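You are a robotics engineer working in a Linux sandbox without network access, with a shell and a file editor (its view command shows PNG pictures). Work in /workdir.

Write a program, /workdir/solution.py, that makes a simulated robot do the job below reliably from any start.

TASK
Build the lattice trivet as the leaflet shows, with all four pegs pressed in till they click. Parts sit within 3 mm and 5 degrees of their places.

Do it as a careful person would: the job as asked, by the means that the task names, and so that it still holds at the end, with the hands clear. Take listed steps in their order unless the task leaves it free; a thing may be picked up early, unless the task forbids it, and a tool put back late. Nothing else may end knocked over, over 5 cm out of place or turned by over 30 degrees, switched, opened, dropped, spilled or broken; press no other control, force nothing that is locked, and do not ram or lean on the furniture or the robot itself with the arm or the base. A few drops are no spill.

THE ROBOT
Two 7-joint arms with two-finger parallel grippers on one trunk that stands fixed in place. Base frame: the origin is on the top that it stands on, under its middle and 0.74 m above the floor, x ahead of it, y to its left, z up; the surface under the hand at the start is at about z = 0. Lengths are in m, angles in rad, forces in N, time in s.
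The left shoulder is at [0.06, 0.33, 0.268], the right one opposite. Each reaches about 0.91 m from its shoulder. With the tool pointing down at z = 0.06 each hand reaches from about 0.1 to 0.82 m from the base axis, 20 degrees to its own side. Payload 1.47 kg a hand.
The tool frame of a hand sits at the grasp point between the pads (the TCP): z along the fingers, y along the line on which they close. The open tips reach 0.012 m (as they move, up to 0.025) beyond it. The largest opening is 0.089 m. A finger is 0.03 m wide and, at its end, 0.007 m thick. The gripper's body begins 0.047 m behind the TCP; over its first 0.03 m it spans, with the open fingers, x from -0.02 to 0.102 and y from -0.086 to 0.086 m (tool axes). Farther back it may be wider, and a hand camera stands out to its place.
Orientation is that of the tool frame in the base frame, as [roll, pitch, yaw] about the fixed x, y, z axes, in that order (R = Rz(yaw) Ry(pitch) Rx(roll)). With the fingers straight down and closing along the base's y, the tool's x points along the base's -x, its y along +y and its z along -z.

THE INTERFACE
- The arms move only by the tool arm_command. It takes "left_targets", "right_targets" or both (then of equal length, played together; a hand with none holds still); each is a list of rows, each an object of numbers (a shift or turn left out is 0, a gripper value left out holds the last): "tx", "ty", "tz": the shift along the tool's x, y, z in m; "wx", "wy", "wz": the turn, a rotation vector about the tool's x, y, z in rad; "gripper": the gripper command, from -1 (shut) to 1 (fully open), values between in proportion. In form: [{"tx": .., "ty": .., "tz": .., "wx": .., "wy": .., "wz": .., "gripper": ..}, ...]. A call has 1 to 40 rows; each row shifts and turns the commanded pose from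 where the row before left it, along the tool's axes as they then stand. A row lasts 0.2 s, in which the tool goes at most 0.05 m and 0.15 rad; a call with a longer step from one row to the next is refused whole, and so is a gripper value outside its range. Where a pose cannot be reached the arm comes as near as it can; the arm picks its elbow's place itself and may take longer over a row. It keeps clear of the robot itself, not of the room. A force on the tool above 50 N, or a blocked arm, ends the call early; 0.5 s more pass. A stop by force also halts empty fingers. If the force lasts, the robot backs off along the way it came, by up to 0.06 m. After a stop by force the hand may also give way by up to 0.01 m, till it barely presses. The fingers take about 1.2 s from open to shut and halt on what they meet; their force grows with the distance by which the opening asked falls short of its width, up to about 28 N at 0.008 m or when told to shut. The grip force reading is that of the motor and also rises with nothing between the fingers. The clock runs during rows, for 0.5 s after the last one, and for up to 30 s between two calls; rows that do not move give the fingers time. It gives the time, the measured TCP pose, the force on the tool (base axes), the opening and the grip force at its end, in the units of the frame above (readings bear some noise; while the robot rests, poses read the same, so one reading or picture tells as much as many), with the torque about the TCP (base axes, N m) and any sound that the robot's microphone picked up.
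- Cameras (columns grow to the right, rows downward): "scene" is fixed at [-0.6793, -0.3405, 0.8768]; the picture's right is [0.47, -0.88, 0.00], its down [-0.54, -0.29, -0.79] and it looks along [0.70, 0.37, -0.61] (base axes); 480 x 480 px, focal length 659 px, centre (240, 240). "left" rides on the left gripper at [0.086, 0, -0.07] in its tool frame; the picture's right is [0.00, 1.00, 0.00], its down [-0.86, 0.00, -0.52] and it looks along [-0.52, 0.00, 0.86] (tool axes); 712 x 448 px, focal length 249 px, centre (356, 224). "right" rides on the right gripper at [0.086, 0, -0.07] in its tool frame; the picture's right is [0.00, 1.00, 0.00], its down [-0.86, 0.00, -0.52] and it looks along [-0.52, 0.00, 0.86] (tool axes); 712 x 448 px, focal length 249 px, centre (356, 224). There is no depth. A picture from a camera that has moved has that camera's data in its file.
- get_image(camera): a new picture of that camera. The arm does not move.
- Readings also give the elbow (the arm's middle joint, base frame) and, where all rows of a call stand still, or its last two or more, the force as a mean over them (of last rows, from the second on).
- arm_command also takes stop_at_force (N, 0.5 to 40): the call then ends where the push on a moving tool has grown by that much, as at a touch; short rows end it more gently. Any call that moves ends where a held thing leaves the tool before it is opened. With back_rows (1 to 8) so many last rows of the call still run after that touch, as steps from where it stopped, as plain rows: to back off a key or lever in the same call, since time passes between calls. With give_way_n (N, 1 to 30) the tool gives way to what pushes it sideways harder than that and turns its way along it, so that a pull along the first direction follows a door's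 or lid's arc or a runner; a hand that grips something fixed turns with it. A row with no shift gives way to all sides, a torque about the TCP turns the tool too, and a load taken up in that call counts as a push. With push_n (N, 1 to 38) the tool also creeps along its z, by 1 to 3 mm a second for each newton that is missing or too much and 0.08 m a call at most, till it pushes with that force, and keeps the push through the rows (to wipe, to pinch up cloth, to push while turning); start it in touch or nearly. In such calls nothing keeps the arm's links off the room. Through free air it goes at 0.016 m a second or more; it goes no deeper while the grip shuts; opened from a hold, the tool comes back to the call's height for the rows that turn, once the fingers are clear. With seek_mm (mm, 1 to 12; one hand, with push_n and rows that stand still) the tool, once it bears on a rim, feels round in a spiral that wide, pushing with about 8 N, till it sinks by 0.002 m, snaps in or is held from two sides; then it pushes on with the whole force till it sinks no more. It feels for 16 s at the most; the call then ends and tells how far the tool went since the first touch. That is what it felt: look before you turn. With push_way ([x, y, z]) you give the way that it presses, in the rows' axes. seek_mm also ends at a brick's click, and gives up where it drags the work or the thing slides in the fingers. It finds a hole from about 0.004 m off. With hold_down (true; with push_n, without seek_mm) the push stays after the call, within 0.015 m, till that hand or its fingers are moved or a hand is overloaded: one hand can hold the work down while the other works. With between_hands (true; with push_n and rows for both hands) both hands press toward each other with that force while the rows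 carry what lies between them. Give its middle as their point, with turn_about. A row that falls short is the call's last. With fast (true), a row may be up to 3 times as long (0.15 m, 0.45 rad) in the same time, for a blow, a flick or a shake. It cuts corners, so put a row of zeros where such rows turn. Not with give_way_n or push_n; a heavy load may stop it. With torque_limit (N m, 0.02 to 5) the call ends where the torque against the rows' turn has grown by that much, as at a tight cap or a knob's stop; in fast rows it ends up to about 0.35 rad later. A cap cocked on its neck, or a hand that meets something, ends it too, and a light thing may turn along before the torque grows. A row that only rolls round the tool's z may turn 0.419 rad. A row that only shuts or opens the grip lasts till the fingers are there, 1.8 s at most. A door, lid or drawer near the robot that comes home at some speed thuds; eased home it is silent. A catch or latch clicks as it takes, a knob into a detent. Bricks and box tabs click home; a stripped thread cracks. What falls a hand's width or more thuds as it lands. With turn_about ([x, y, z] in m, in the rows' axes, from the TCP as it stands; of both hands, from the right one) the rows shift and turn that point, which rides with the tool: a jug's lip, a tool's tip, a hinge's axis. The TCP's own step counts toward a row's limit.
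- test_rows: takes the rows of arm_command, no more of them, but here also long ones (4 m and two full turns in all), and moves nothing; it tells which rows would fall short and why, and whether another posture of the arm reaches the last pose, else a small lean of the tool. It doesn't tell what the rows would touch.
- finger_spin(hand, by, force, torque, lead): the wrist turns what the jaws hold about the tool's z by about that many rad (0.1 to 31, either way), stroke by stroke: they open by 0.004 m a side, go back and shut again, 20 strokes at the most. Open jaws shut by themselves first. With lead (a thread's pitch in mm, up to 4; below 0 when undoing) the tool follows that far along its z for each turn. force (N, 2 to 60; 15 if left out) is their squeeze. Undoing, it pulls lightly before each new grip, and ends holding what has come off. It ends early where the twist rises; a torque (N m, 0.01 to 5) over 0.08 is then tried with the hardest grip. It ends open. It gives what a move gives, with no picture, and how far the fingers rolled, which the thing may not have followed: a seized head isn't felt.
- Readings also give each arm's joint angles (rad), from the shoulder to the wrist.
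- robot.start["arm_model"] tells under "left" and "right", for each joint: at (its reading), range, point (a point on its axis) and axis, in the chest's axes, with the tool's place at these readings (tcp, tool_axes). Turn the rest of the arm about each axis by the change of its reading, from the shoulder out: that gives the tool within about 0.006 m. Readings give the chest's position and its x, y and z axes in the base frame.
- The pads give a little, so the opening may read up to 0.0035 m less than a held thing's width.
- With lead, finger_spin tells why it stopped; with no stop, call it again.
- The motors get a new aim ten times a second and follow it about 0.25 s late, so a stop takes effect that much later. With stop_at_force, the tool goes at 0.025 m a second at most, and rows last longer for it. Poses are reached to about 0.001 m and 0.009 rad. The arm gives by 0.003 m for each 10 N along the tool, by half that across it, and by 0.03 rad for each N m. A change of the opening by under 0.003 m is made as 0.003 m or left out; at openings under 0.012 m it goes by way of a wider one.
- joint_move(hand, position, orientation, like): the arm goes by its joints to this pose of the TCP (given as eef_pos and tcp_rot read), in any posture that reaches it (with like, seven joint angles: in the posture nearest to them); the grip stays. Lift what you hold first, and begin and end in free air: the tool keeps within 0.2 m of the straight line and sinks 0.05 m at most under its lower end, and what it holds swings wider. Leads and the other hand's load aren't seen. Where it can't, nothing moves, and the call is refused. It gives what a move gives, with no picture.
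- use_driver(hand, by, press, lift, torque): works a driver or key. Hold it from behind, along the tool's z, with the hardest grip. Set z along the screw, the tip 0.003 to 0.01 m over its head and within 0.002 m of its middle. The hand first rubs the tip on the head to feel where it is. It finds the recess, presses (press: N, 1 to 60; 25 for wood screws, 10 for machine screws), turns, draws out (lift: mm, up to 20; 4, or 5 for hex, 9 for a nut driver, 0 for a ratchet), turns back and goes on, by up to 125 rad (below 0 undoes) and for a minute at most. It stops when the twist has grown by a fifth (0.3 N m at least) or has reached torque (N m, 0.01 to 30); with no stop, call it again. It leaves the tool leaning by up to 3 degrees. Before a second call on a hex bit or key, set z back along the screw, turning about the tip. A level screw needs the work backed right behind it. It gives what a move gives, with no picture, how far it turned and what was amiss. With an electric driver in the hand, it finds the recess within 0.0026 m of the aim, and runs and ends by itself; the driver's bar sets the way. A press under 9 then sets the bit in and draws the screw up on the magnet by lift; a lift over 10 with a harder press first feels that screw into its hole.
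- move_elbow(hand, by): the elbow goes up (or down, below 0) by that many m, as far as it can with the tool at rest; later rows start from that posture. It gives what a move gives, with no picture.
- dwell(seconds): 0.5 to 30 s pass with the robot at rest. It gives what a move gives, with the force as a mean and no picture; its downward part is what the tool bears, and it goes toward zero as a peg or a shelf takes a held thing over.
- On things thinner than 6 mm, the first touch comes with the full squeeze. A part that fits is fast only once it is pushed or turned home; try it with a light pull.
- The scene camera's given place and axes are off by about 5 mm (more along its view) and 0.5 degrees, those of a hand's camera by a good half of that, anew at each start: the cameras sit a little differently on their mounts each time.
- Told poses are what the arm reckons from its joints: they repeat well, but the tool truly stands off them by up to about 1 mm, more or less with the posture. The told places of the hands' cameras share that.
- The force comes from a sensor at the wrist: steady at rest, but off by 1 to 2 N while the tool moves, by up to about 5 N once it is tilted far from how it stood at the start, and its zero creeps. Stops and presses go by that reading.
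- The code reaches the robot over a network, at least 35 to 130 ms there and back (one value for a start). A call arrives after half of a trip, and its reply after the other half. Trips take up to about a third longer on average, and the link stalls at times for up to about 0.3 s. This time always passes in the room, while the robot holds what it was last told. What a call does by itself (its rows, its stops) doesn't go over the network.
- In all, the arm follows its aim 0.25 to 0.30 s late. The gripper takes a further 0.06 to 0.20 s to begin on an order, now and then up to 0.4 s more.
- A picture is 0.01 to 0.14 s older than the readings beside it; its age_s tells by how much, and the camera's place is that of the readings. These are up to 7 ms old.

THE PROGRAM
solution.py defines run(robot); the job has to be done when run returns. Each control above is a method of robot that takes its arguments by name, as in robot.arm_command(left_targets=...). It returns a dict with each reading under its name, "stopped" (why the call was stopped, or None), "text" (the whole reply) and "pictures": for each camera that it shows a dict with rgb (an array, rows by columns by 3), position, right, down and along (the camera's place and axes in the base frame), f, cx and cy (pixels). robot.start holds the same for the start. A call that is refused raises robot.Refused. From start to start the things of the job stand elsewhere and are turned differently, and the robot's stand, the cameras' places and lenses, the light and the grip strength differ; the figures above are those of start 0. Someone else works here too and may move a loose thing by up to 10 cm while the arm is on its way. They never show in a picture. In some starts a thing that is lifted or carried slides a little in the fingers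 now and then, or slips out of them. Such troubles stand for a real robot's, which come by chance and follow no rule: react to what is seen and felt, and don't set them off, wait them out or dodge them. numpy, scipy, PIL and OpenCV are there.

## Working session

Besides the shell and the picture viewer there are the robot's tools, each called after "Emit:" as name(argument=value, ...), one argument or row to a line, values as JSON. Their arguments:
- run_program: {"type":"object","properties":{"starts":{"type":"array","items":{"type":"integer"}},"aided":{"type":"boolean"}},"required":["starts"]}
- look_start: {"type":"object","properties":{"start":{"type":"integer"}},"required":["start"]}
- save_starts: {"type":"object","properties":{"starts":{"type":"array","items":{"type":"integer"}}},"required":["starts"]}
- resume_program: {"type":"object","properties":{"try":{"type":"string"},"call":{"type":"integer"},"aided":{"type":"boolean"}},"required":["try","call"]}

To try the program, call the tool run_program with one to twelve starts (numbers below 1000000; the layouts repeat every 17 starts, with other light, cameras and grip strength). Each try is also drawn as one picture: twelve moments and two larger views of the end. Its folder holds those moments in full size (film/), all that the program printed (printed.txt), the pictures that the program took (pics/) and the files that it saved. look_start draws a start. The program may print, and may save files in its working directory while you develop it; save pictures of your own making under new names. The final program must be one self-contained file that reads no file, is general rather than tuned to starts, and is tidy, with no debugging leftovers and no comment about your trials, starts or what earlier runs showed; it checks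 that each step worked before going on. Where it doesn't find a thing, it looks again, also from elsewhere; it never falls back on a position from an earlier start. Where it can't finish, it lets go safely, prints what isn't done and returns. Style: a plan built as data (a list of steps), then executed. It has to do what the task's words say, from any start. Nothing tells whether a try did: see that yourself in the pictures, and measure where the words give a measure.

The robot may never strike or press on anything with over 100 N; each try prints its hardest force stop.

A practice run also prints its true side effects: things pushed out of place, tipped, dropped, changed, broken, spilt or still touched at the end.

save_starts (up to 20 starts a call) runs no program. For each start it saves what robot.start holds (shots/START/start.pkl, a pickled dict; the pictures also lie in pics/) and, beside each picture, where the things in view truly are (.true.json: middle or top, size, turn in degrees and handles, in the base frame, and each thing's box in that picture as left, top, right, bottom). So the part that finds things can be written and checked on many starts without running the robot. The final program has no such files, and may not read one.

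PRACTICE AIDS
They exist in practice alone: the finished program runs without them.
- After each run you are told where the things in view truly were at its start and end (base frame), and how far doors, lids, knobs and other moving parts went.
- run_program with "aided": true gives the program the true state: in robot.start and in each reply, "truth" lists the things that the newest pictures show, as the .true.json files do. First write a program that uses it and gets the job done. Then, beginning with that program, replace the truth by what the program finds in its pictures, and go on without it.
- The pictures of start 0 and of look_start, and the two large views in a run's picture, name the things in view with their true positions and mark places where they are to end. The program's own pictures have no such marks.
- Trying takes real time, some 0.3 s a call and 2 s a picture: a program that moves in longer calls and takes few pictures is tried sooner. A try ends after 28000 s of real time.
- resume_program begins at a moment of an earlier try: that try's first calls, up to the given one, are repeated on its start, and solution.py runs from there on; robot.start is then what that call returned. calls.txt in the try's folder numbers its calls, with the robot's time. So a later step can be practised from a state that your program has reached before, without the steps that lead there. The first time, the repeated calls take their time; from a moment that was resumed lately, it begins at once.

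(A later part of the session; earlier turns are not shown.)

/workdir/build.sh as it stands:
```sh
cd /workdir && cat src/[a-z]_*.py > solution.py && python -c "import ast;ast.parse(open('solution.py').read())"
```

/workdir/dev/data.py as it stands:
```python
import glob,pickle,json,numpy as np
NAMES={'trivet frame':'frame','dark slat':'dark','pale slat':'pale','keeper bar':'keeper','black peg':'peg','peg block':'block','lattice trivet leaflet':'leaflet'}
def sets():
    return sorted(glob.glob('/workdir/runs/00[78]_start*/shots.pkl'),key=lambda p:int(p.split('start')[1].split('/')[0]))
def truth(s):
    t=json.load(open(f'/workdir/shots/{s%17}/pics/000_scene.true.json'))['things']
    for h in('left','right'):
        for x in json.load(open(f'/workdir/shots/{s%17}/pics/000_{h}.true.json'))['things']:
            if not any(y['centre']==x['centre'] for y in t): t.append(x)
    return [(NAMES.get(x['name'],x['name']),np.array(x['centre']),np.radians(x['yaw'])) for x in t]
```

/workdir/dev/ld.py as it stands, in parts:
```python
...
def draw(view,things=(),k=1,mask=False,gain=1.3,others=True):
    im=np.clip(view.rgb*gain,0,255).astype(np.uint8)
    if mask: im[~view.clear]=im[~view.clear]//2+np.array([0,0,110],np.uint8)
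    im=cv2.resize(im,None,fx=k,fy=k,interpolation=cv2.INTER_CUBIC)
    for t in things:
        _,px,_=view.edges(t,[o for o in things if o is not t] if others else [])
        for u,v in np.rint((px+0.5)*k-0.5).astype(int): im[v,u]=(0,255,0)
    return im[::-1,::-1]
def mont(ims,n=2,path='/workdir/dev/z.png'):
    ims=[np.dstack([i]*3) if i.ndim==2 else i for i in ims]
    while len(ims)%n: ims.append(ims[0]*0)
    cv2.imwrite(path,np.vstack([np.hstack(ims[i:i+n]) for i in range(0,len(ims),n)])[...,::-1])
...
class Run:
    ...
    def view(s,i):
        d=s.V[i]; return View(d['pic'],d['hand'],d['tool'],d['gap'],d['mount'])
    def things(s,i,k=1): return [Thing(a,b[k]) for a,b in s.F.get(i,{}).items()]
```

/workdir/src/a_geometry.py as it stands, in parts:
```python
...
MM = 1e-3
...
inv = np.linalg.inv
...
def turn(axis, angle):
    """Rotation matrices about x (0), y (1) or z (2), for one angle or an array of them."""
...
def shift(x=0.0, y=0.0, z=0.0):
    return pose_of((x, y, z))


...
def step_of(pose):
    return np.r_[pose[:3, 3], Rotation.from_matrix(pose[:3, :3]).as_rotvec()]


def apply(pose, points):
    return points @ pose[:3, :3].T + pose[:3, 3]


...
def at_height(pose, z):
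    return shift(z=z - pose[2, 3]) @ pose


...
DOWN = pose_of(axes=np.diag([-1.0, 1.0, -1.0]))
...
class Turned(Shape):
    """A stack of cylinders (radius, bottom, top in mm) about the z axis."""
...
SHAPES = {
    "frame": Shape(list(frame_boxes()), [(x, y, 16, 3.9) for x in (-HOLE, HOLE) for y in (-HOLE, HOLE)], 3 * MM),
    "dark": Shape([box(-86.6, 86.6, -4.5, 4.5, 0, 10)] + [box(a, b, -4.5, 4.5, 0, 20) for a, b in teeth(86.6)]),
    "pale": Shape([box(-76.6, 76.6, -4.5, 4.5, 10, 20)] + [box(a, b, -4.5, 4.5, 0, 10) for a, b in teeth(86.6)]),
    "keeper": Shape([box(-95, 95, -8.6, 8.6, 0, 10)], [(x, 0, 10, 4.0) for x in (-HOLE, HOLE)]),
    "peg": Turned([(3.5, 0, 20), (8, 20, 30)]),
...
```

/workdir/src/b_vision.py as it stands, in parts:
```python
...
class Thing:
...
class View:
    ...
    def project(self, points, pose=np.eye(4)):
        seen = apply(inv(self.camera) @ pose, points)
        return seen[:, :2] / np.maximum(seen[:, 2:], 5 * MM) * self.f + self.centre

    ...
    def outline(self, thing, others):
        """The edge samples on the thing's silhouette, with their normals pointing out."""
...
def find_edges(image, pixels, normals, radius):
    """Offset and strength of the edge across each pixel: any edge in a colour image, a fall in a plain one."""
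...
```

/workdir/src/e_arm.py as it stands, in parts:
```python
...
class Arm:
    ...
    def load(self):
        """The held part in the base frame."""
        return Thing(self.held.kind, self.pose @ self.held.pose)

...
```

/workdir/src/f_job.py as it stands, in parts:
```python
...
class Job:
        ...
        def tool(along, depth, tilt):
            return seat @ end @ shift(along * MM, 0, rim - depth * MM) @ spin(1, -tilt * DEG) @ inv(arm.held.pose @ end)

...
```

```bash
cd /workdir && ls runs dev shots | head -100; cat dev/res.sh dev/lg.sh dev/ed.py dev/v.py dev/ld.py | head -120
```

```text
dev:
base.py
col.py
core.py
data.py
ed.py
exp1.py
exp2.py
fit0.py
ik.py
kin0.py
lay.py
ld.py
lefts.png
lg.sh
m1.pkl
m1.py
m2.py
m3.py
mont.py
p1.py
p2.py
p3.py
q.py
q2.py
res.sh
rights.png
scenes0.png
scenes1.png
show.py
survey_old.py
t1.py
t2.py
t3.py
t4.py
t5.py
t6.py
t7.py
up.py
v.py
v004.png
v006.png
v008.png
v011.png
v013.png
v015.png
v018.png
v020.png
v022.png
v025.png
v028.png
v031.png
z.png

runs:
002_start3
003_start0
004_start0
005_start0
006_start0
007_start12
007_start4
007_start9
008_start0
008_start1
008_start2
008_start3
008_start5
008_start6
008_start7
009_start9
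010_start0
011_start1
012_start1
013_start1
014_start1
015_start1
016_start5
017_start5
018_start10
018_start5
018_start7
019_start5

shots:
0
1
10
11
12
13
14
15
16
2
3
4
5
6
7
#!/bin/sh
# usage: res.sh RUN "step name"  -> builds solution.py resuming at that step, prints the call number
cd /workdir; d=$(ls -d /workdir/runs/$1* | tail -1); sh build.sh
python - "$d" "$2" <<'PY'
import sys,pickle
d,n=sys.argv[1:]; s=open('solution.py').read().replace("RESUME = None",f"RESUME = ({d+'/states.pkl'!r}, {n!r})"); open('solution.py','w').write(s)
print(d.split('/')[-1], pickle.load(open(d+'/states.pkl','rb'))[n]['call'])
PY
#!/bin/sh
# usage: lg.sh RUNGLOB [pattern]
d=$(ls -d /workdir/runs/$1* | tail -1)
grep -E "${2:-.}" $d/log.txt | grep -vE "${3:-jump|plan}" | cut -c1-${4:-170}
def sub(path,*pairs):
    p='/workdir/src/'+path; s=open(p).read()
    for a,b in zip(pairs[::2],pairs[1::2]):
        assert s.count(a)==1,(path,a,s.count(a)); s=s.replace(a,b)
    open(p,'w').write(s)
def span(path,a,b,new):
    p='/workdir/src/'+path; s=open(p).read(); i=s.index(a); j=s.index(b,i+1) if b else len(s)
    open(p,'w').write(s[:i]+new+s[j:])
from ld import *
R=Run(sys.argv[1]); ids=[int(a) for a in sys.argv[2].split(',')]
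k=int(sys.argv[3]) if len(sys.argv)>3 else 1
ims=[draw(R.view(i),R.things(i) if len(sys.argv)<6 else (),k=k,gain=1.4) for i in ids]
if len(sys.argv)>4:
    x0,y0,x1,y1=[int(a)*k for a in sys.argv[4].split(',')]; ims=[i[y0:y1,x0:x1] for i in ims]
mont(ims,n=min(len(ims),max(1,1500//ims[0].shape[1])))
import sys,glob; sys.path.insert(0,'/workdir/dev')
for _f in sorted(glob.glob('/workdir/src/[a-y]_*.py')): exec(compile(open(_f).read(),_f,'exec'))
from data import *
import time
np.set_printoptions(precision=2,suppress=True,linewidth=170)
def mkview(d):
    h=d['hand']; r=d['read']
    return View(d['pic'],pose_of(r[h+'_eef_pos'],Rotation.from_euler('xyz',r[h+'_tcp_rot']).as_matrix()),r[h+'_finger_gap'])
def draw(view,things=(),k=1,mask=False,gain=1.3,others=True):
    im=np.clip(view.rgb*gain,0,255).astype(np.uint8)
    if mask: im[~view.clear]=im[~view.clear]//2+np.array([0,0,110],np.uint8)
    im=cv2.resize(im,None,fx=k,fy=k,interpolation=cv2.INTER_CUBIC)
    for t in things:
        _,px,_=view.edges(t,[o for o in things if o is not t] if others else [])
        for u,v in np.rint((px+0.5)*k-0.5).astype(int): im[v,u]=(0,255,0)
    return im[::-1,::-1]
def mont(ims,n=2,path='/workdir/dev/z.png'):
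    ims=[np.dstack([i]*3) if i.ndim==2 else i for i in ims]
    while len(ims)%n: ims.append(ims[0]*0)
    cv2.imwrite(path,np.vstack([np.hstack(ims[i:i+n]) for i in range(0,len(ims),n)])[...,::-1])
def note(*a): print(*a)
class Run:
    def __init__(s,d):
        d=sorted(glob.glob(f'/workdir/runs/{d}*'))[-1]; s.V,s.F=pickle.load(open(d+'/views.pkl','rb'))
    def view(s,i):
        d=s.V[i]; return View(d['pic'],d['hand'],d['tool'],d['gap'],d['mount'])
    def things(s,i,k=1): return [Thing(a,b[k]) for a,b in s.F.get(i,{}).items()]
```

View /workdir/start0/pics/000_scene.png

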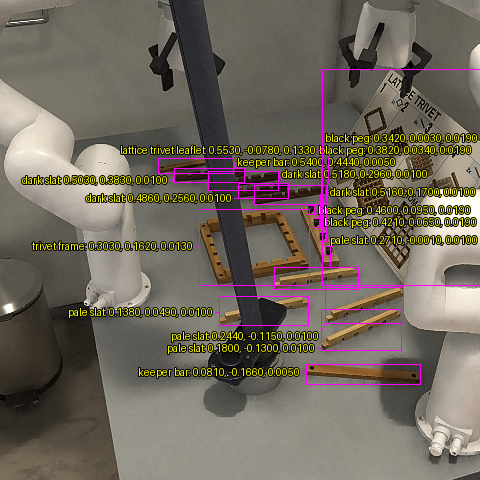

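```bash
cd /workdir && sh dev/lg.sh 018_start5 . 'jump|plan' 200 | sed -n '/lay keeper 1/,$p' | head -90
```

```text
[72|383] STEP lay keeper 1
[73|388] see keeper 0.964 [-0.88  0.15  0.51 -0.18 -2.06  0.29] -0.04079
[73|391] grip 17.2 [ 0.21 -0.17 -0.09  1.59  2.    0.11]
[74|394] held (0.85, 195) [-0.2  -0.02  0.2   0.16 -1.45  2.2 ]
[75|397] held (0.83, 194) [-0.01  0.09 -0.02  0.04 -0.47 -0.39]
[75|397] frame (0.93, 415) [ 0.45 -0.4   0.02  4.99 -1.35 -1.89]
[76|400] held (0.84, 195) [-0.   -0.02 -0.13  0.02 -1.66 -0.48]
[76|400] frame (0.85, 386) [-0.22  0.22 -0.21 -1.52  1.58  0.91]
[76|402] entered False [-0.4  0.  -0.7] [ 0.17  0.1   6.65 -0.65 -5.09 -5.17]
[76|406] press True 0.5387 [-0.6  0.  -0.3]
[77|410] frame (0.93, 556) [ 0.43 -0.73  0.23  3.68 -3.38 -1.32]
[77|410] seated (0.93, 240) [ 0.3  -0.49 -0.05 -0.23 -4.5   0.38]
[77|410] STEP lay keeper 2
[78|415] see keeper 0.916 [ 0.3  -0.15  0.68  0.04 -2.87 -2.43] 0.07764
[78|418] grip 17.2 [-0.1  -0.16 -0.07  0.41 -0.   -1.9 ]
[79|421] held (0.88, 194) [ 0.17  0.1  -0.11  0.04 -0.3   2.18]
[80|424] held (0.88, 193) [-0.38 -0.02  0.3   0.09  1.17  1.72]
[80|424] frame (0.84, 280) [-0.   -0.62 -0.06 -8.42 -2.18  2.15]
[81|427] held (0.9, 193) [ 0.02  0.01  0.12  0.03  1.3  -0.08]
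[81|427] frame (0.71, 289) [-0.03  0.67  0.16 -4.55  1.57  0.18]
[81|429] entered False [-0.2  0.  -0.1] [-0.1   0.39  7.04 -1.41  0.79  0.74]
[81|433] press True 0.554 [-1.2  0.2  0.7]
[82|437] frame (0.79, 384) [-0.21  0.01  0.12  1.71  3.82 -0.01]
[82|437] seated (0.86, 250) [-0.06  0.13  0.68  0.64  1.21 -0.95]
[82|437] STEP press in peg 1
[83|442] see peg 0.4507 [ 0.39 -0.16 -0.15  1.79 -2.33 -4.23] 4.472
[83|445] grip 14.5 [-0.12 -0.25  0.44 -1.59  0.   -3.12]
[84|448] held (0.19, 62) [-0.28  0.19 -0.18 -0.17 -0.57 -0.  ]
[85|451] held (0.15, 62) [ 0.63  0.6  -0.07 -0.25 -1.32 -0.  ]
[85|451] frame (0.84, 605) [ 0.2   0.68 -0.78  5.51 -5.29 -1.09]
[86|454] held (0.42, 64) [-0.85 -0.15 -0.29  0.17 -0.06  0.  ]
[86|454] frame (0.77, 590) [0.18 0.31 0.03 0.52 0.87 0.1 ]
[86|456] entered True [-0.5  0.   0.2] [-0.43  0.14 17.42 -1.5   2.08  3.1 ]
[86|457] entered True [-1.4 -0.3 -1.1] [ 0.32 -0.59  4.42 -1.67 -1.92  3.1 ]
[88|465] press True 4.391 [-0.4 -0.3 -0.3] ['time: 528.0', "stopped in row 13 (left hand): the force on the tool changed by as much as was asked; the commanded pose now lies on the row's line, as far 
[88|466]    ! arm_command stopped in row 8 (left hand): the force on the tool changed by as much as was asked; the commanded pose now li {'heard': 'snap'}
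[88|466] press True -1.509 [-1.8  0.1  1.5] ['time: 530.2', 'heard: snap', "stopped in row 8 (left hand): the force on the tool changed by as much as was asked; the commanded pose now lies on the row'
[88|467] press True -1.409 [-1.4  0.2  1.5] ['time: 532.1', "stopped in row 7 (left hand): the force on the tool changed by as much as was asked; the commanded pose now lies on the row's line, as far 
[88|468] press False -1.708 [-14.9   1.4  37.1] ['time: 534.1']
[89|472] frame (0.77, 584) [-0.4   0.32  0.58 -0.57  1.91  2.64]
[89|472] seated (0.83, 42) [ 1.86 -0.29 -6.63  0.3  17.97 -0.05]
[89|472] STEP press in peg 2
[90|477] see peg 0.6479 [ 2.67 -1.73 -0.36 -3.49 -2.95 -6.17] 4.217
[90|480] grip 14.5 [ 0.13 -0.33 -0.32  0.41  0.    1.73]
[91|483] held (0.69, 61) [ 0.1   0.4  -0.07  0.19 -0.62  0.  ]
[92|486] held (0.84, 61) [ 0.12  0.02  0.03  0.87 -0.31  0.  ]
[92|486] frame (0.74, 266) [-0.12 -1.76  0.03 -0.19 -1.17 -2.62]
[93|489] held (0.52, 63) [-0.27  0.04 -0.08  0.38  1.04 -0.  ]
[93|489] frame (0.65, 275) [ 0.08 -0.23  0.13 -1.23  0.64  1.71]
[93|491] entered True [-0.9 -0.5 -0.1] [-0.25 -0.04 16.55 -3.26  2.78 -4.37]
[93|492] entered True [-0.7 -0.3  0.2] [-0.5   0.15 16.25 -3.26  2.78 -4.37]
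[95|500] press True 11.36 [-0.4 -0.6  1.7] ['time: 567.2', "stopped in row 10 (left hand): the force on the tool changed by as much as was asked; the commanded pose now lies on the row's line, as far 
[95|501] press True 11.26 [-1.  -0.2  4.1] ['time: 569.0', "stopped in row 6 (left hand): the force on the tool changed by as much as was asked; the commanded pose now lies on the row's line, as far a
[95|502] press True 10.67 [-0.2  0.6  3.4] ['time: 571.4', "stopped in row 9 (left hand): the force on the tool changed by as much as was asked; the commanded pose now lies on the row's line, as far a
[95|503] press True 9.674 [-1.2  1.   5.3] ['time: 574.0', "stopped in row 10 (left hand): the force on the tool changed by as much as was asked; the commanded pose now lies on the row's line, as far 
[96|509] frame (0.63, 273) [-0.16  0.16 -0.09  0.62 -1.08  1.71]
[96|509] seated (0.04, 71) [ 0.34 -0.03  0.36 -0.26  4.02 -0.  ]
[96|509] STEP press in peg 3
[97|514] see peg 0.4366 [ 0.35 -0.48 -0.    0.75 -2.29 -6.13] 4.631
[97|517] grip 14.5 [-0.17  0.1  -0.2  -1.59 -0.    2.98]
[98|520] held (0.21, 62) [ 0.06  0.23 -0.18 -0.07 -1.46 -0.  ]
[99|523] held (0.51, 61) [ 2.11  0.59  0.23 -0.14  0.54  0.01]
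[99|523] frame (0.72, 610) [ 0.51  1.1   0.37 -1.34  7.16 -0.29]
[100|526] held (0.75, 63) [ 0.44 -0.31  0.03  0.74  0.87 -0.  ]
[100|526] frame (0.66, 587) [ 0.06  0.33 -0.31  1.34 -4.06  1.19]
[100|528] entered True [-0.3 -0.1 -0.3] [ 0.53  0.08 16.93  1.67  2.17  3.26]
[100|529] entered True [-0.3  0.3  0. ] [-0.15  0.05 16.82  1.68  4.17  3.26]
[102|537] press True 3.812 [-0.4  0.   0.1] ['time: 608.5', "stopped in row 14 (left hand): the force on the tool changed by as much as was asked; the commanded pose now lies on the row's line, as far
[102|538] press True 2.612 [-0.6 -0.3  0.5] ['time: 610.5', "stopped in row 7 (left hand): the force on the tool changed by as much as was asked; the commanded pose now lies on the row's line, as far 
[102|539]    ! arm_command stopped in row 9 (left hand): the force on the tool changed by as much as was asked; the commanded pose now li {'heard': 'snap'}
[102|539] press True -1.888 [-0.5  0.   0.2] ['time: 612.9', 'heard: snap', "stopped in row 9 (left hand): the force on the tool changed by as much as was asked; the commanded pose now lies on the row
[102|540] press False -2.589 [-12.4   3.5  33.9] ['time: 614.9']
[103|546] frame (0.69, 661) [-0.2   0.05 -0.12  0.9   1.92 -1.93]
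[103|546] seated (0.5, 44) [ 2.49 -0.05 -5.97 -0.73 55.45  0.02]
[103|546] STEP press in peg 4
[104|551] see peg 0.4648 [ 0.63  0.04  0.02  2.43 -2.71 -3.29] 4.619
[104|554] grip 14.5 [-0.43 -0.29  0.49  0.59 -0.   -4.19]
[105|557] held (0.31, 61) [-0.37  0.23 -0.19  0.34  0.24  0.  ]
[106|560] held (0.38, 61) [-0.36 -0.11 -0.25 -0.02 -0.78 -0.  ]
[106|560] frame (0.75, 605) [-0.28 -0.54 -0.08  0.07 -0.7  -0.24]
[107|563] held (0.24, 62) [-0.19  0.14 -0.03  0.4   0.48 -0.  ]
[107|563] frame (0.78, 624) [-0.16 -0.06  0.14 -0.91  1.64 -0.54]
[107|565] entered True [-0.3 -0.4 -1.3] [-0.02 -0.23 11.3  -1.62  1.67 -3.17]
[107|566] entered True [ 0.  -0.1 -2. ] [ 0.17 -0.42 10.1  -3.62  1.66 -3.17]
[109|576] press True 4.357 [-0.1  0.3  0.1] ['time: 651.5', "stopped in row 13 (left hand): the force on the tool changed by as much as was asked; the commanded pose now lies on the row's line, as far
[109|577]    ! arm_command stopped in row 8 (left hand): the force on the tool changed by as much as was asked; the commanded pose now li {'heard': 'snap'}
[109|577] press True 2.357 [-0.4  0.5 -0.1] ['time: 653.6', 'heard: snap', "stopped in row 8 (left hand): the force on the tool changed by as much as was asked; the commanded pose now lies on the row'
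[109|578] press True -1.244 [-0.4  0.2  0.7] ['time: 656.1', "stopped in row 9 (left hand): the force on the tool changed by as much as was asked; the commanded pose now lies on the row's line, as far
[109|579] press False -1.643 [-9.9  9.  31.8] ['time: 658.1']
[110|583] frame (0.72, 670) [ 0.25 -0.4   0.03  2.12 -3.77 -0.05]
```

```bash
cd /workdir/dev && python v.py 018_start5 82,83,85,89,90,92,96,99,106 5 306,150,406,260 nofit && cp z.png z1.png && python v.py 018_start5 82,83,85,89,90,92,96,99,106 5 306,150,406,260
```

```text
(no output)
```

View /workdir/dev/z1.png

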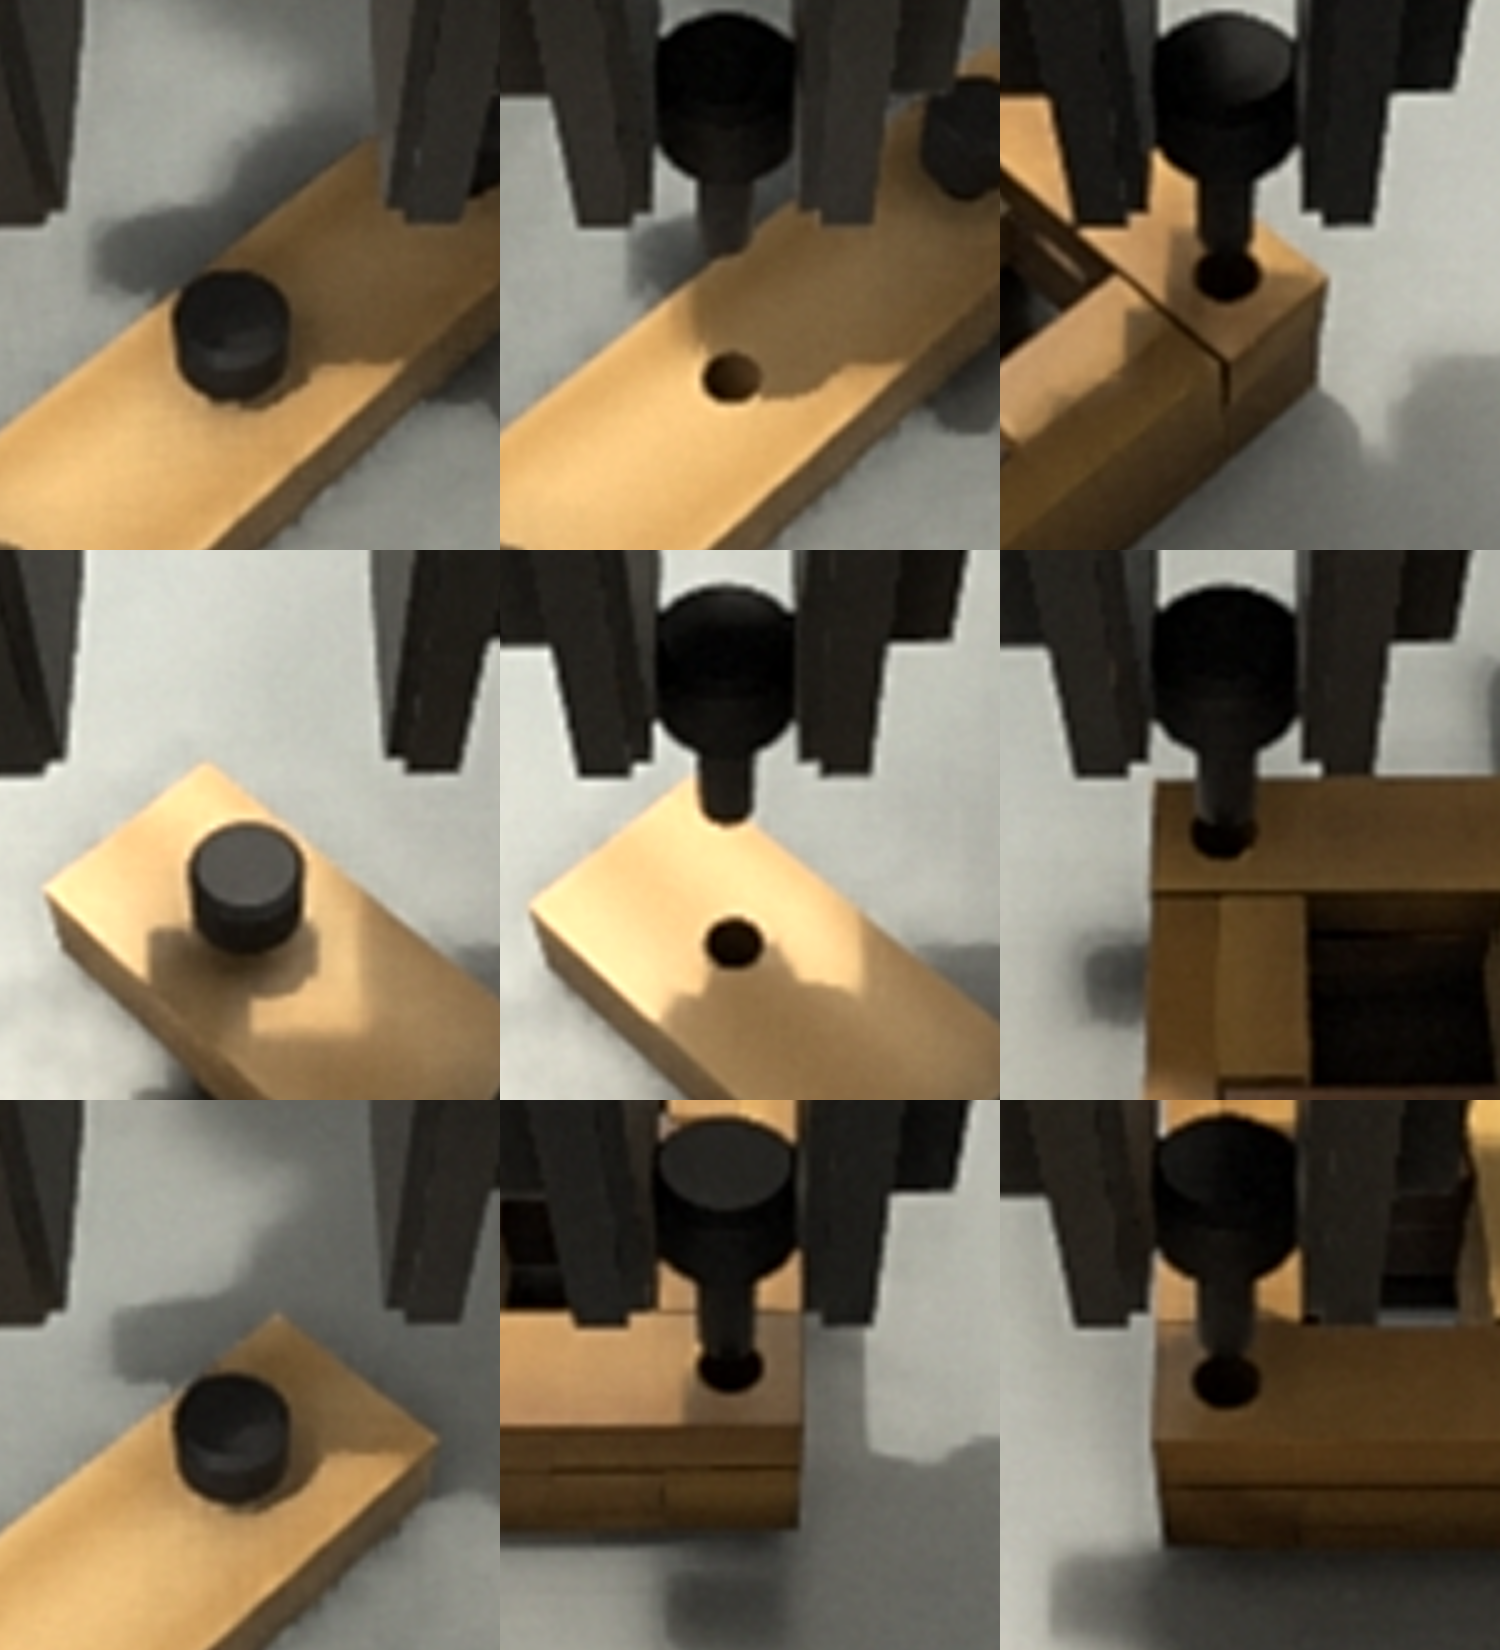

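View /workdir/dev/z.png

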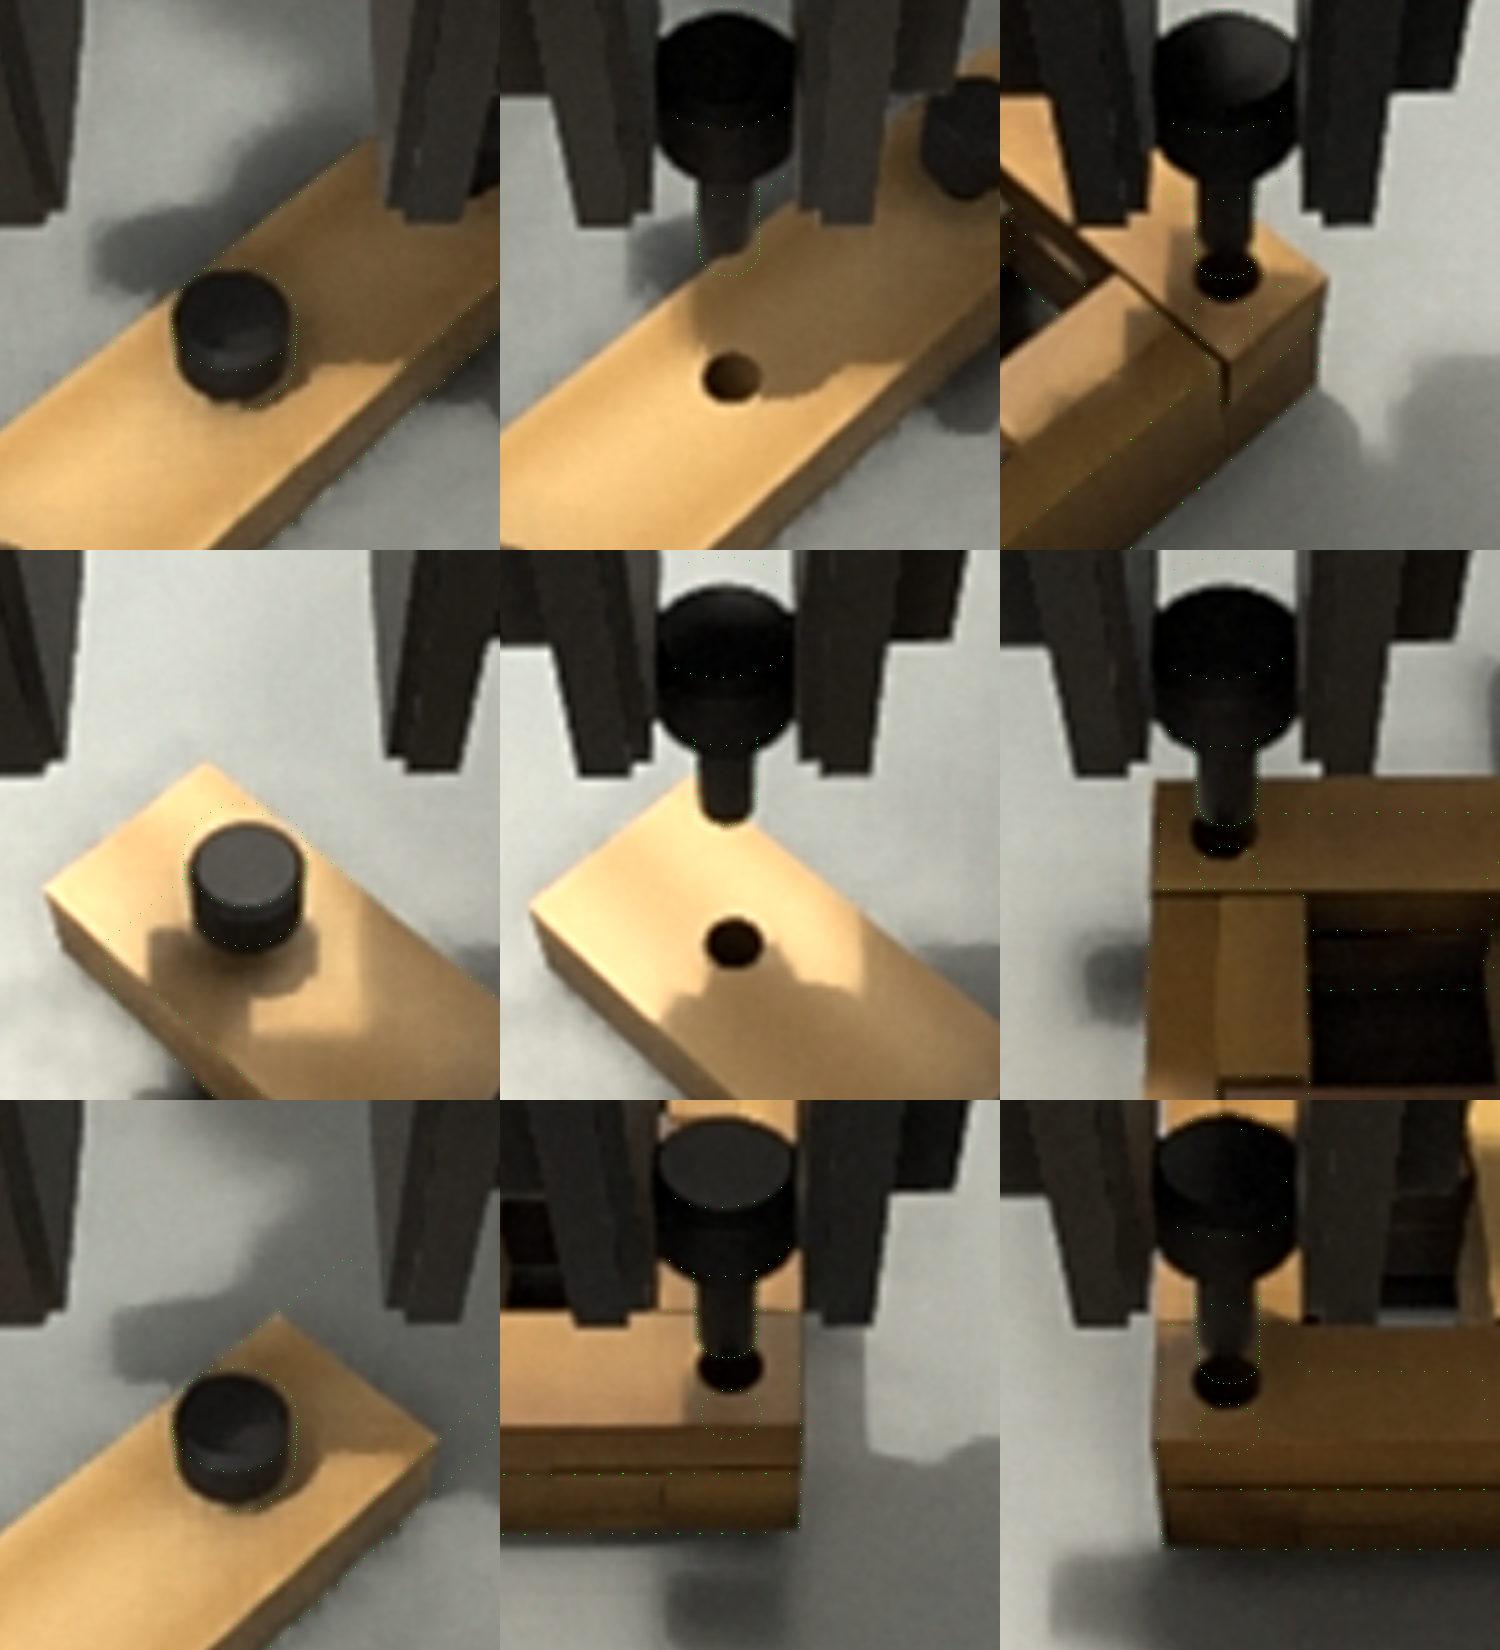

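```bash
cd /workdir && python - <<'E'
import json
d=json.load(open('shots/5/pics/'+[f for f in __import__('os').listdir('shots/5/pics') if 'scene' in f and 'true' in f][0]))
for t in (d if isinstance(d,list) else d.get('things',d))[:20]: print(str(t)[:260])
E
ls runs/018_start5; tail -30 runs/018_start5/printed.txt | cut -c1-200
```

```text
{'name': 'trivet frame', 'centre': [0.314, 0.167, 0.013], 'size': [0.19, 0.19, 0.026], 'yaw': -125.0, 'tilt': 0, 'foot_top_z': [0.0, 0.026], 'box': [194, 218, 320, 312]}
{'name': 'dark slat', 'centre': [0.438, 0.237, 0.01], 'size': [0.173, 0.009, 0.02], 'yaw': -45.0, 'tilt': 0, 'foot_top_z': [0.0, 0.02], 'box': [208, 204, 272, 233]}
{'name': 'pale slat', 'centre': [0.206, 0.035, 0.01], 'size': [0.173, 0.009, 0.02], 'yaw': -44.0, 'tilt': 0, 'foot_top_z': [0.0, 0.02], 'box': [264, 295, 342, 334]}
{'name': 'dark slat', 'centre': [0.412, 0.321, 0.01], 'size': [0.173, 0.009, 0.02], 'yaw': -49.0, 'tilt': 0, 'foot_top_z': [0.0, 0.02], 'box': [187, 203, 241, 226]}
{'name': 'pale slat', 'centre': [0.198, -0.038, 0.01], 'size': [0.173, 0.009, 0.02], 'yaw': -50.0, 'tilt': 0, 'foot_top_z': [0.0, 0.02], 'box': [305, 310, 380, 340]}
{'name': 'dark slat', 'centre': [0.463, 0.338, 0.01], 'size': [0.173, 0.009, 0.02], 'yaw': -52.0, 'tilt': 0, 'foot_top_z': [0.0, 0.02], 'box': [190, 190, 242, 210]}
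{'name': 'pale slat', 'centre': [0.202, -0.111, 0.01], 'size': [0.173, 0.009, 0.02], 'yaw': -44.0, 'tilt': 0, 'foot_top_z': [0.0, 0.02], 'box': [337, 314, 415, 356]}
{'name': 'dark slat', 'centre': [0.523, 0.335, 0.01], 'size': [0.173, 0.009, 0.02], 'yaw': -49.0, 'tilt': 0, 'foot_top_z': [0.0, 0.02], 'box': [193, 174, 250, 197]}
{'name': 'pale slat', 'centre': [0.129, -0.08, 0.01], 'size': [0.173, 0.009, 0.02], 'yaw': -45.0, 'tilt': 0, 'foot_top_z': [0.0, 0.02], 'box': [313, 340, 393, 380]}
{'name': 'keeper bar', 'centre': [0.547, 0.398, 0.005], 'size': [0.19, 0.017, 0.01], 'yaw': -50.0, 'tilt': 0, 'foot_top_z': [0.0, 0.01], 'box': [191, 165, 233, 182]}
{'name': 'keeper bar', 'centre': [0.098, -0.153, 0.005], 'size': [0.19, 0.017, 0.01], 'yaw': -21.0, 'tilt': 0, 'foot_top_z': [0.0, 0.01], 'box': [357, 348, 420, 426]}
{'name': 'black peg', 'centre': [0.475, 0.051, 0.019], 'size': [0.016, 0.016, 0.03], 'yaw': -146.0, 'tilt': 0, 'foot_top_z': [0.004, 0.034], 'box': [324, 214, 332, 223]}
{'name': 'black peg', 'centre': [0.434, 0.023, 0.019], 'size': [0.016, 0.016, 0.03], 'yaw': -146.0, 'tilt': 0, 'foot_top_z': [0.004, 0.034], 'box': [333, 229, 340, 238]}
{'name': 'black peg', 'centre': [0.393, -0.006, 0.019], 'size': [0.016, 0.016, 0.03], 'yaw': -146.0, 'tilt': 0, 'foot_top_z': [0.004, 0.034], 'box': [341, 244, 349, 253]}
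{'name': 'black peg', 'centre': [0.352, -0.034, 0.019], 'size': [0.016, 0.016, 0.03], 'yaw': -146.0, 'tilt': 0, 'foot_top_z': [0.004, 0.034], 'box': [350, 260, 358, 269]}
{'name': 'lattice trivet leaflet', 'centre': [0.551, -0.083, 0.133], 'size': [0.42, 0.193, 0.265], 'yaw': -136.0, 'tilt': 0, 'foot_top_z': [0.0, 0.265], 'box': [310, 83, 480, 294]}
calls.txt
film
film.png
log.txt
pics
printed.txt
solution.py
states.pkl
views.pkl
real 823 views 110
```

```bash
cd /workdir/dev && cat > g1.py <<'E'
from ld import *
R=Run('018_start5')
v=R.view(90); im=v.rgb[::-1,::-1].astype(float)
# crop origin in the flipped picture
for name,i,row,c0,c1 in (('shank',90,150+int((800-550)/5),340,364),('head',89,150+int((880-550)/5),338,374),('hole',90,150+int((943-550)/5),340,366)):
    im=R.view(i).rgb[::-1,::-1].astype(float)
    p=im[row,c0:c1,1]; print(name,p.astype(int))
    for g in (1,1.5,2.2):
        q=(p/255)**g; lo=np.median(q[len(q)//2-2:len(q)//2+3]); hi=np.interp(np.arange(len(q)),[1,len(q)-2],[q[:3].mean(),q[-3:].mean()])
        print('  ',g,((hi-q)/(hi-lo)).sum())
E
python g1.py; cd ..; sh dev/lg.sh 018_start5 'grip' | head -12
```

```text
shank [172 170 167 168 166 129  60  25  24  23  21  20  20  20  22  20  64 132 142 139 139 140 141 141]
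   1 10.743430410239572
   1.5 11.14895560584994
   2.2 11.613353400718392
head [146 144 142 143 144  97  37  24  49  59  59  59  60  61  59  59  61  62  62  62  63  62  60  59  62  60  43  25  67 137 149 144 140 135 130 126]
   1 24.9351566283772
   1.5 24.2578702960289
   2.2 23.579705258905502
hole [157 156 154 154 156 153 113  44   5   9   9   8  10  10  11  11  11   7  59 127 136 138 153 163 164 164]
   1 12.486043481979408
   1.5 13.00520449176088
   2.2 13.63088955616344
[13|58] grip 8.8 [ 0.12  0.36  0.43 -1.59  0.   -1.75]
[19|92] grip 9.2 [-0.12 -0.23 -0.13  3.59 -0.01 -3.63]
[25|126] grip 8.8 [ 0.13  0.1  -0.1   1.59 -0.   -0.93]
[31|159] grip 8.8 [ 0.33  0.21 -0.09 -1.59 -2.    3.01]
[37|192] grip 8.8 [-0.04  0.06  0.23  0.41 -0.   -1.98]
[43|226] grip 9.2 [ 0.18 -0.04  0.69 -1.6  -2.   -2.58]
[55|292] grip 8.8 [ 0.13 -0.56  0.13  0.59  2.   -0.41]
[67|357] grip 9.2 [-0.3  -0.46  0.21 -0.41  0.   -0.07]
[73|391] grip 17.2 [ 0.21 -0.17 -0.09  1.59  2.    0.11]
[78|418] grip 17.2 [-0.1  -0.16 -0.07  0.41 -0.   -1.9 ]
[83|445] grip 14.5 [-0.12 -0.25  0.44 -1.59  0.   -3.12]
[90|480] grip 14.5 [ 0.13 -0.33 -0.32  0.41  0.    1.73]
```

```bash
cd /workdir/dev && cat > g2.py <<'E'
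from ld import *
R=Run('018_start5')
def silhouette(view,pose,drums):
    sh=Turned(drums); SHAPES['peg']=sh
    return sh
block=[82,89,96,103]; hand=[83,84,90,91,97,98,104,105]
views={i:R.view(i) for i in block+hand}
poses={i:[t for t in R.things(i,0) if t.kind=='peg'][0].pose for i in views}
for i in block: poses[i]=at_height([t for t in R.things(i,1) if t.kind=='peg'][0].pose,4*MM)
for g in (1.0,2.2):
  for rh,hh,rs in [(7.4,10,3.1)]:
    P=np.array([rh,hh,rs,0]); X={i:np.zeros(3) for i in views}
    for it in range(5):
        M=[]
        SHAPES['peg']=Turned([(P[2],P[3],30-P[1]),(P[0],30-P[1],30)])
        for i,v in views.items():
            t=Thing('peg',poses[i]@shift(*X[i]*MM))
            pts,px,n=v.outline(t,[])
            img=-((v.image.mean(2)/255)**g*255).astype(np.float32)
            off,s=find_edges(img,px,n,4 if it<2 else 2)
            ok=s>(6 if g==1 else 2)
            M.append((i,pts[ok]/MM,(px+off[:,None]*n)[ok],n[ok]))
        P0=P.copy()
        def res(x):
            p=x[:4]; out=[]
            for k,(i,pts,q,n) in enumerate(M):
                r=np.hypot(pts[:,0],pts[:,1]); head=r>5
                new=pts.copy(); new[:,:2]*=np.where(head,p[0]/P0[0],p[2]/P0[2])[:,None]
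                new[:,2]=np.where(head,30-(30-pts[:,2])*p[1]/P0[1],pts[:,2]+(p[3]-P0[3])*(pts[:,2]<P0[3]+0.1))
                d=x[4+3*k:7+3*k]
                out.append(((views[i].project(new*MM,poses[i]@shift(*d*MM))-q)*n).sum(1)); out.append([d[2]*(10 if i in block else 1)])
            return np.concatenate(out)
        r=least_squares(res,np.r_[P,np.concatenate([X[i] for i in views])],loss='soft_l1',f_scale=0.3)
        P=r.x[:4]; X={i:r.x[4+3*k:7+3*k] for k,i in enumerate(views)}
    print(g,P,np.median(np.abs(r.fun)),len(r.fun))
    for i in views: print('  ',i,X[i],step_of(inv(views[i].tool@DOWN)@poses[i]@shift(*X[i]*MM))[:3]*1e3)
  if g==1:
    mont([draw(views[i],[Thing('peg',poses[i]@shift(*X[i]*MM))],k=5,gain=1.8)[750:1300,1580:1980] for i in [82,89,96,83,90,91,97,104]],n=4)
E
python g2.py
```

```text
1.0 [7.54 8.14 3.11 4.22] 0.11930711676102798 658
   82 [0.09 0.47 0.  ] [  0.42   0.35 -92.2 ]
   89 [-2.63 -0.18  0.  ] [  0.06  -1.71 -92.31]
   96 [-0.13  0.37  0.  ] [  0.19   0.22 -92.7 ]
   103 [ 0.44  0.53 -0.  ] [  1.02   0.44 -93.  ]
   83 [-1.03  0.54  0.02] [ -1.14   0.54 -46.71]
   84 [-0.54  0.3   0.16] [ -0.94   0.5  -46.75]
   90 [-3.33  0.37 -0.12] [ -3.2    0.37 -47.61]
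   91 [-3.24 -0.01 -0.2 ] [ -3.01   0.39 -47.76]
   97 [-0.93  0.45  0.14] [ -1.1    0.44 -47.23]
   98 [-0.64  0.21  0.08] [ -0.75   0.44 -47.47]
   104 [-0.88  0.56 -0.05] [ -1.31   0.57 -46.73]
   105 [-0.09  0.26 -0.22] [ -0.88   0.49 -47.09]
2.2 [7.72 8.53 3.33 4.08] 0.12157699649403006 621
   82 [ 0.24  0.52 -0.  ] [  0.57   0.4  -92.2 ]
   89 [-2.64 -0.14  0.  ] [  0.05  -1.68 -92.3 ]
   96 [0.03 0.47 0.  ] [  0.35   0.31 -92.7 ]
   103 [ 0.46  0.55 -0.  ] [  1.04   0.46 -93.  ]
   83 [-0.76  0.5  -0.08] [ -0.87   0.51 -46.81]
   84 [-0.48  0.33  0.13] [ -0.87   0.53 -46.78]
   90 [-3.32  0.4  -0.02] [ -3.2    0.4  -47.51]
   91 [-3.14  0.01 -0.11] [ -2.91   0.41 -47.67]
   97 [-0.7   0.5   0.08] [ -0.88   0.5  -47.29]
   98 [-0.6   0.26  0.11] [ -0.72   0.5  -47.44]
   104 [-0.72  0.56 -0.02] [ -1.15   0.57 -46.7 ]
   105 [-0.12  0.28 -0.07] [ -0.92   0.51 -46.94]
```

View /workdir/dev/z.png

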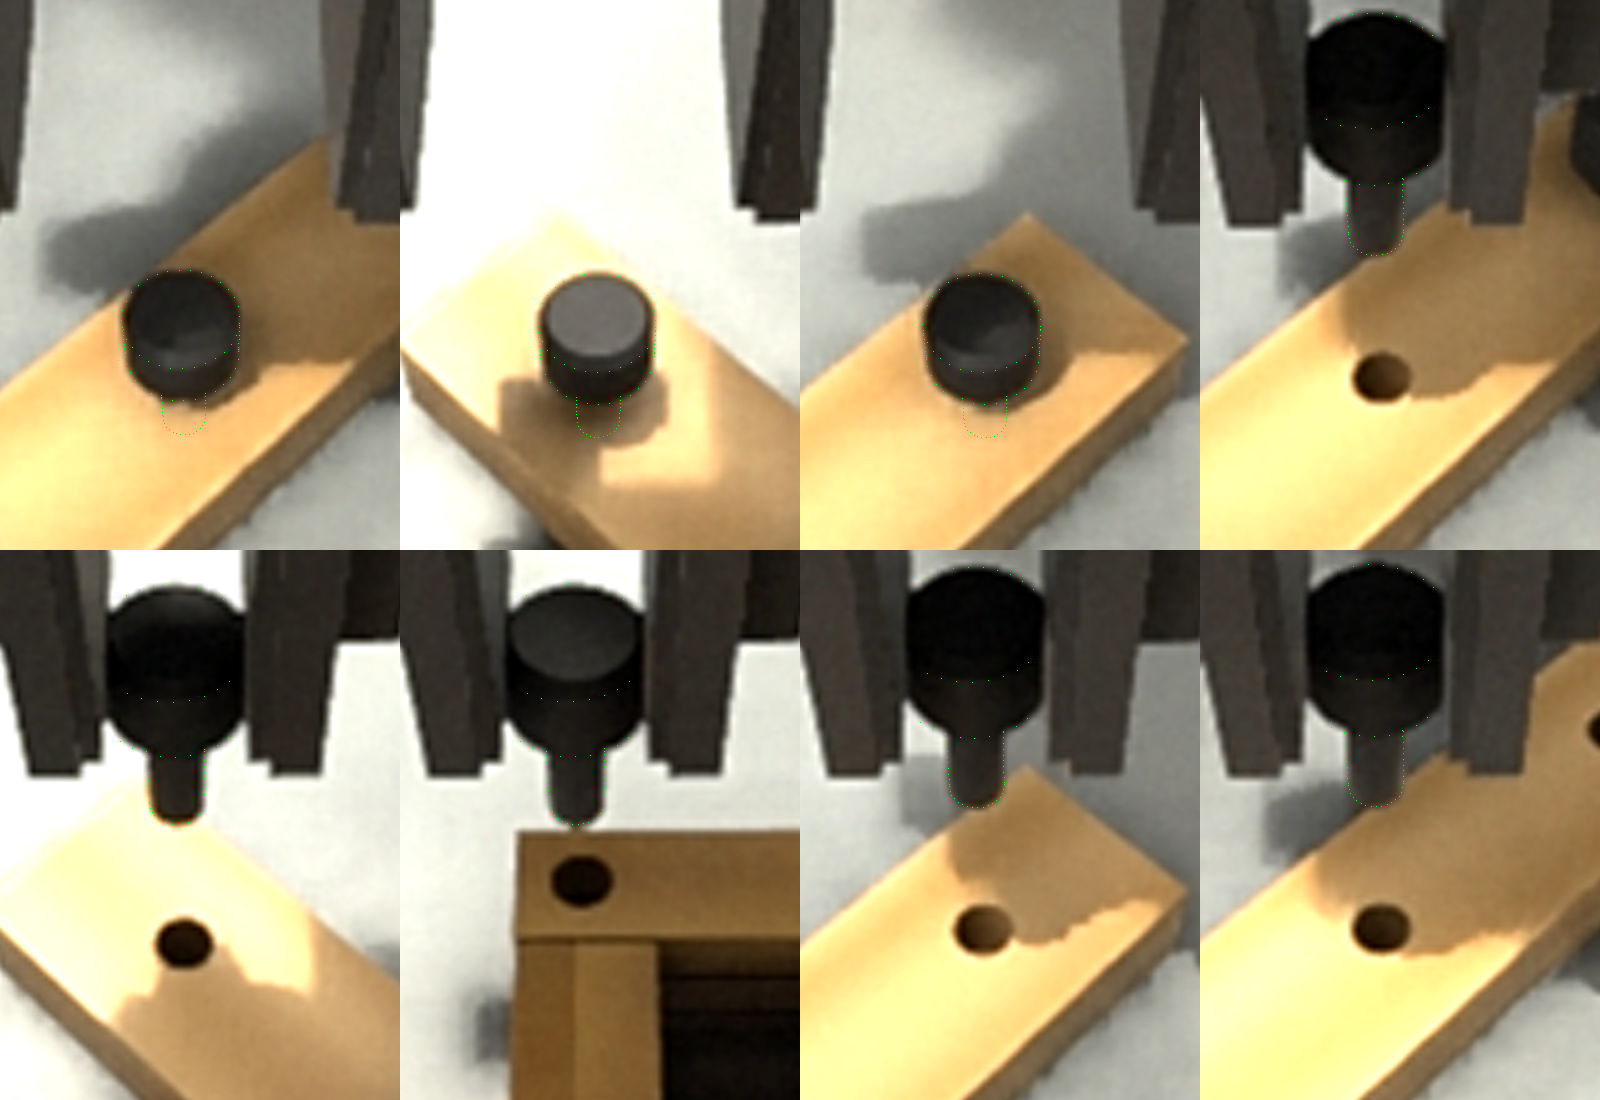

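```bash
cd /workdir/dev && cat > g3.py <<'E'
from ld import *
R=Run('018_start5')
def hole(v,c,r=4.0):
    x=np.r_[c[:2]/MM,r]; ring=turn(2,np.arange(40)*np.pi/20)[:,:,0]
    img=-v.image.mean(2).astype(np.float32)
    for rad in (5,4,3,2,2):
        P=lambda x: v.project(np.r_[x[:2]*MM,c[2]]+ring*x[2]*MM)
        px=P(x); n=P(x+(0,0,0.1))-px; t=np.roll(px,1,0)-np.roll(px,-1,0); m=t[:,::-1]*(-1,1); m*=np.sign((m*n).sum(1))[:,None]; n=m/np.linalg.norm(m,axis=1,keepdims=True)
        off,s=find_edges(img,px,n,rad); q=px+off[:,None]*n
        rr=least_squares(lambda x:((P(x)-q)*n).sum(1),x,loss='soft_l1',f_scale=0.2); x=rr.x
    return x,np.median(np.abs(rr.fun))
d={82:(0.09,0.47),89:(-2.63,-0.18),96:(-0.13,0.37),103:(0.44,0.53)}
for i in d:
    p=at_height([t for t in R.things(i,1) if t.kind=='peg'][0].pose,4*MM)@shift(d[i][0]*MM,d[i][1]*MM)
    x,e=hole(R.view(i+1),np.r_[p[:2,3],18*MM])
    print(i,x,e,'hole in peg frame',apply(inv(p),np.r_[x[:2]*MM,0])[:2]*1e3)
for i in (84,91,98,105):
    f=[t for t in R.things(i,1) if t.kind=='frame'][0].pose; p=[t for t in R.things(i,1) if t.kind=='peg'][0].pose
    c=apply(inv(f),p[:3,3]); c=np.r_[np.sign(c[:2])*86*MM,26*MM]
    x,e=hole(R.view(i),apply(f,c)); print(i,x[2],e,'hole off',apply(inv(f),np.r_[x[:2]*MM,0])[:2]*1e3, f[2,3]*1e3, apply(f,c)[2]*1e3)
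E
python g3.py; cd ..; grep -n "black peg" -r runs/018_start5/calls.txt | head -3; tail -5 runs/018_start5/calls.txt | cut -c1-200
```

```text
82 [433.8   23.01   4.02] 0.02967708915982496 hole in peg frame [0.99 0.16]
89 [351.4  -33.69   3.98] 0.034998984042788506 hole in peg frame [0.84 0.05]
96 [475.08  51.49   4.01] 0.028833225955531123 hole in peg frame [1.2  0.32]
103 [392.89  -5.28   4.01] 0.03605712199016148 hole in peg frame [ 0.7  -0.18]
84 3.975450968460238 0.03579966853414297 hole off [-86.48 -86.71] -0.2983821300830499 25.552416274940942
91 3.997577394679117 0.049307175586295784 hole off [ 86.62 -85.19] 0.34137939724604344 26.56174265890247
98 3.9664059583570594 0.07352062491604985 hole off [-86.06  86.07] 0.743469607876794 26.932381106913642
105 3.983745647771897 0.03683327435380717 hole off [86.22 85.86] 0.23980009391477644 25.92705177786954
579 658.1 s arm_command
580 658.9 s arm_command
581 660.3 s arm_command
582 661.4 s dwell
583 661.4 s get_image
```

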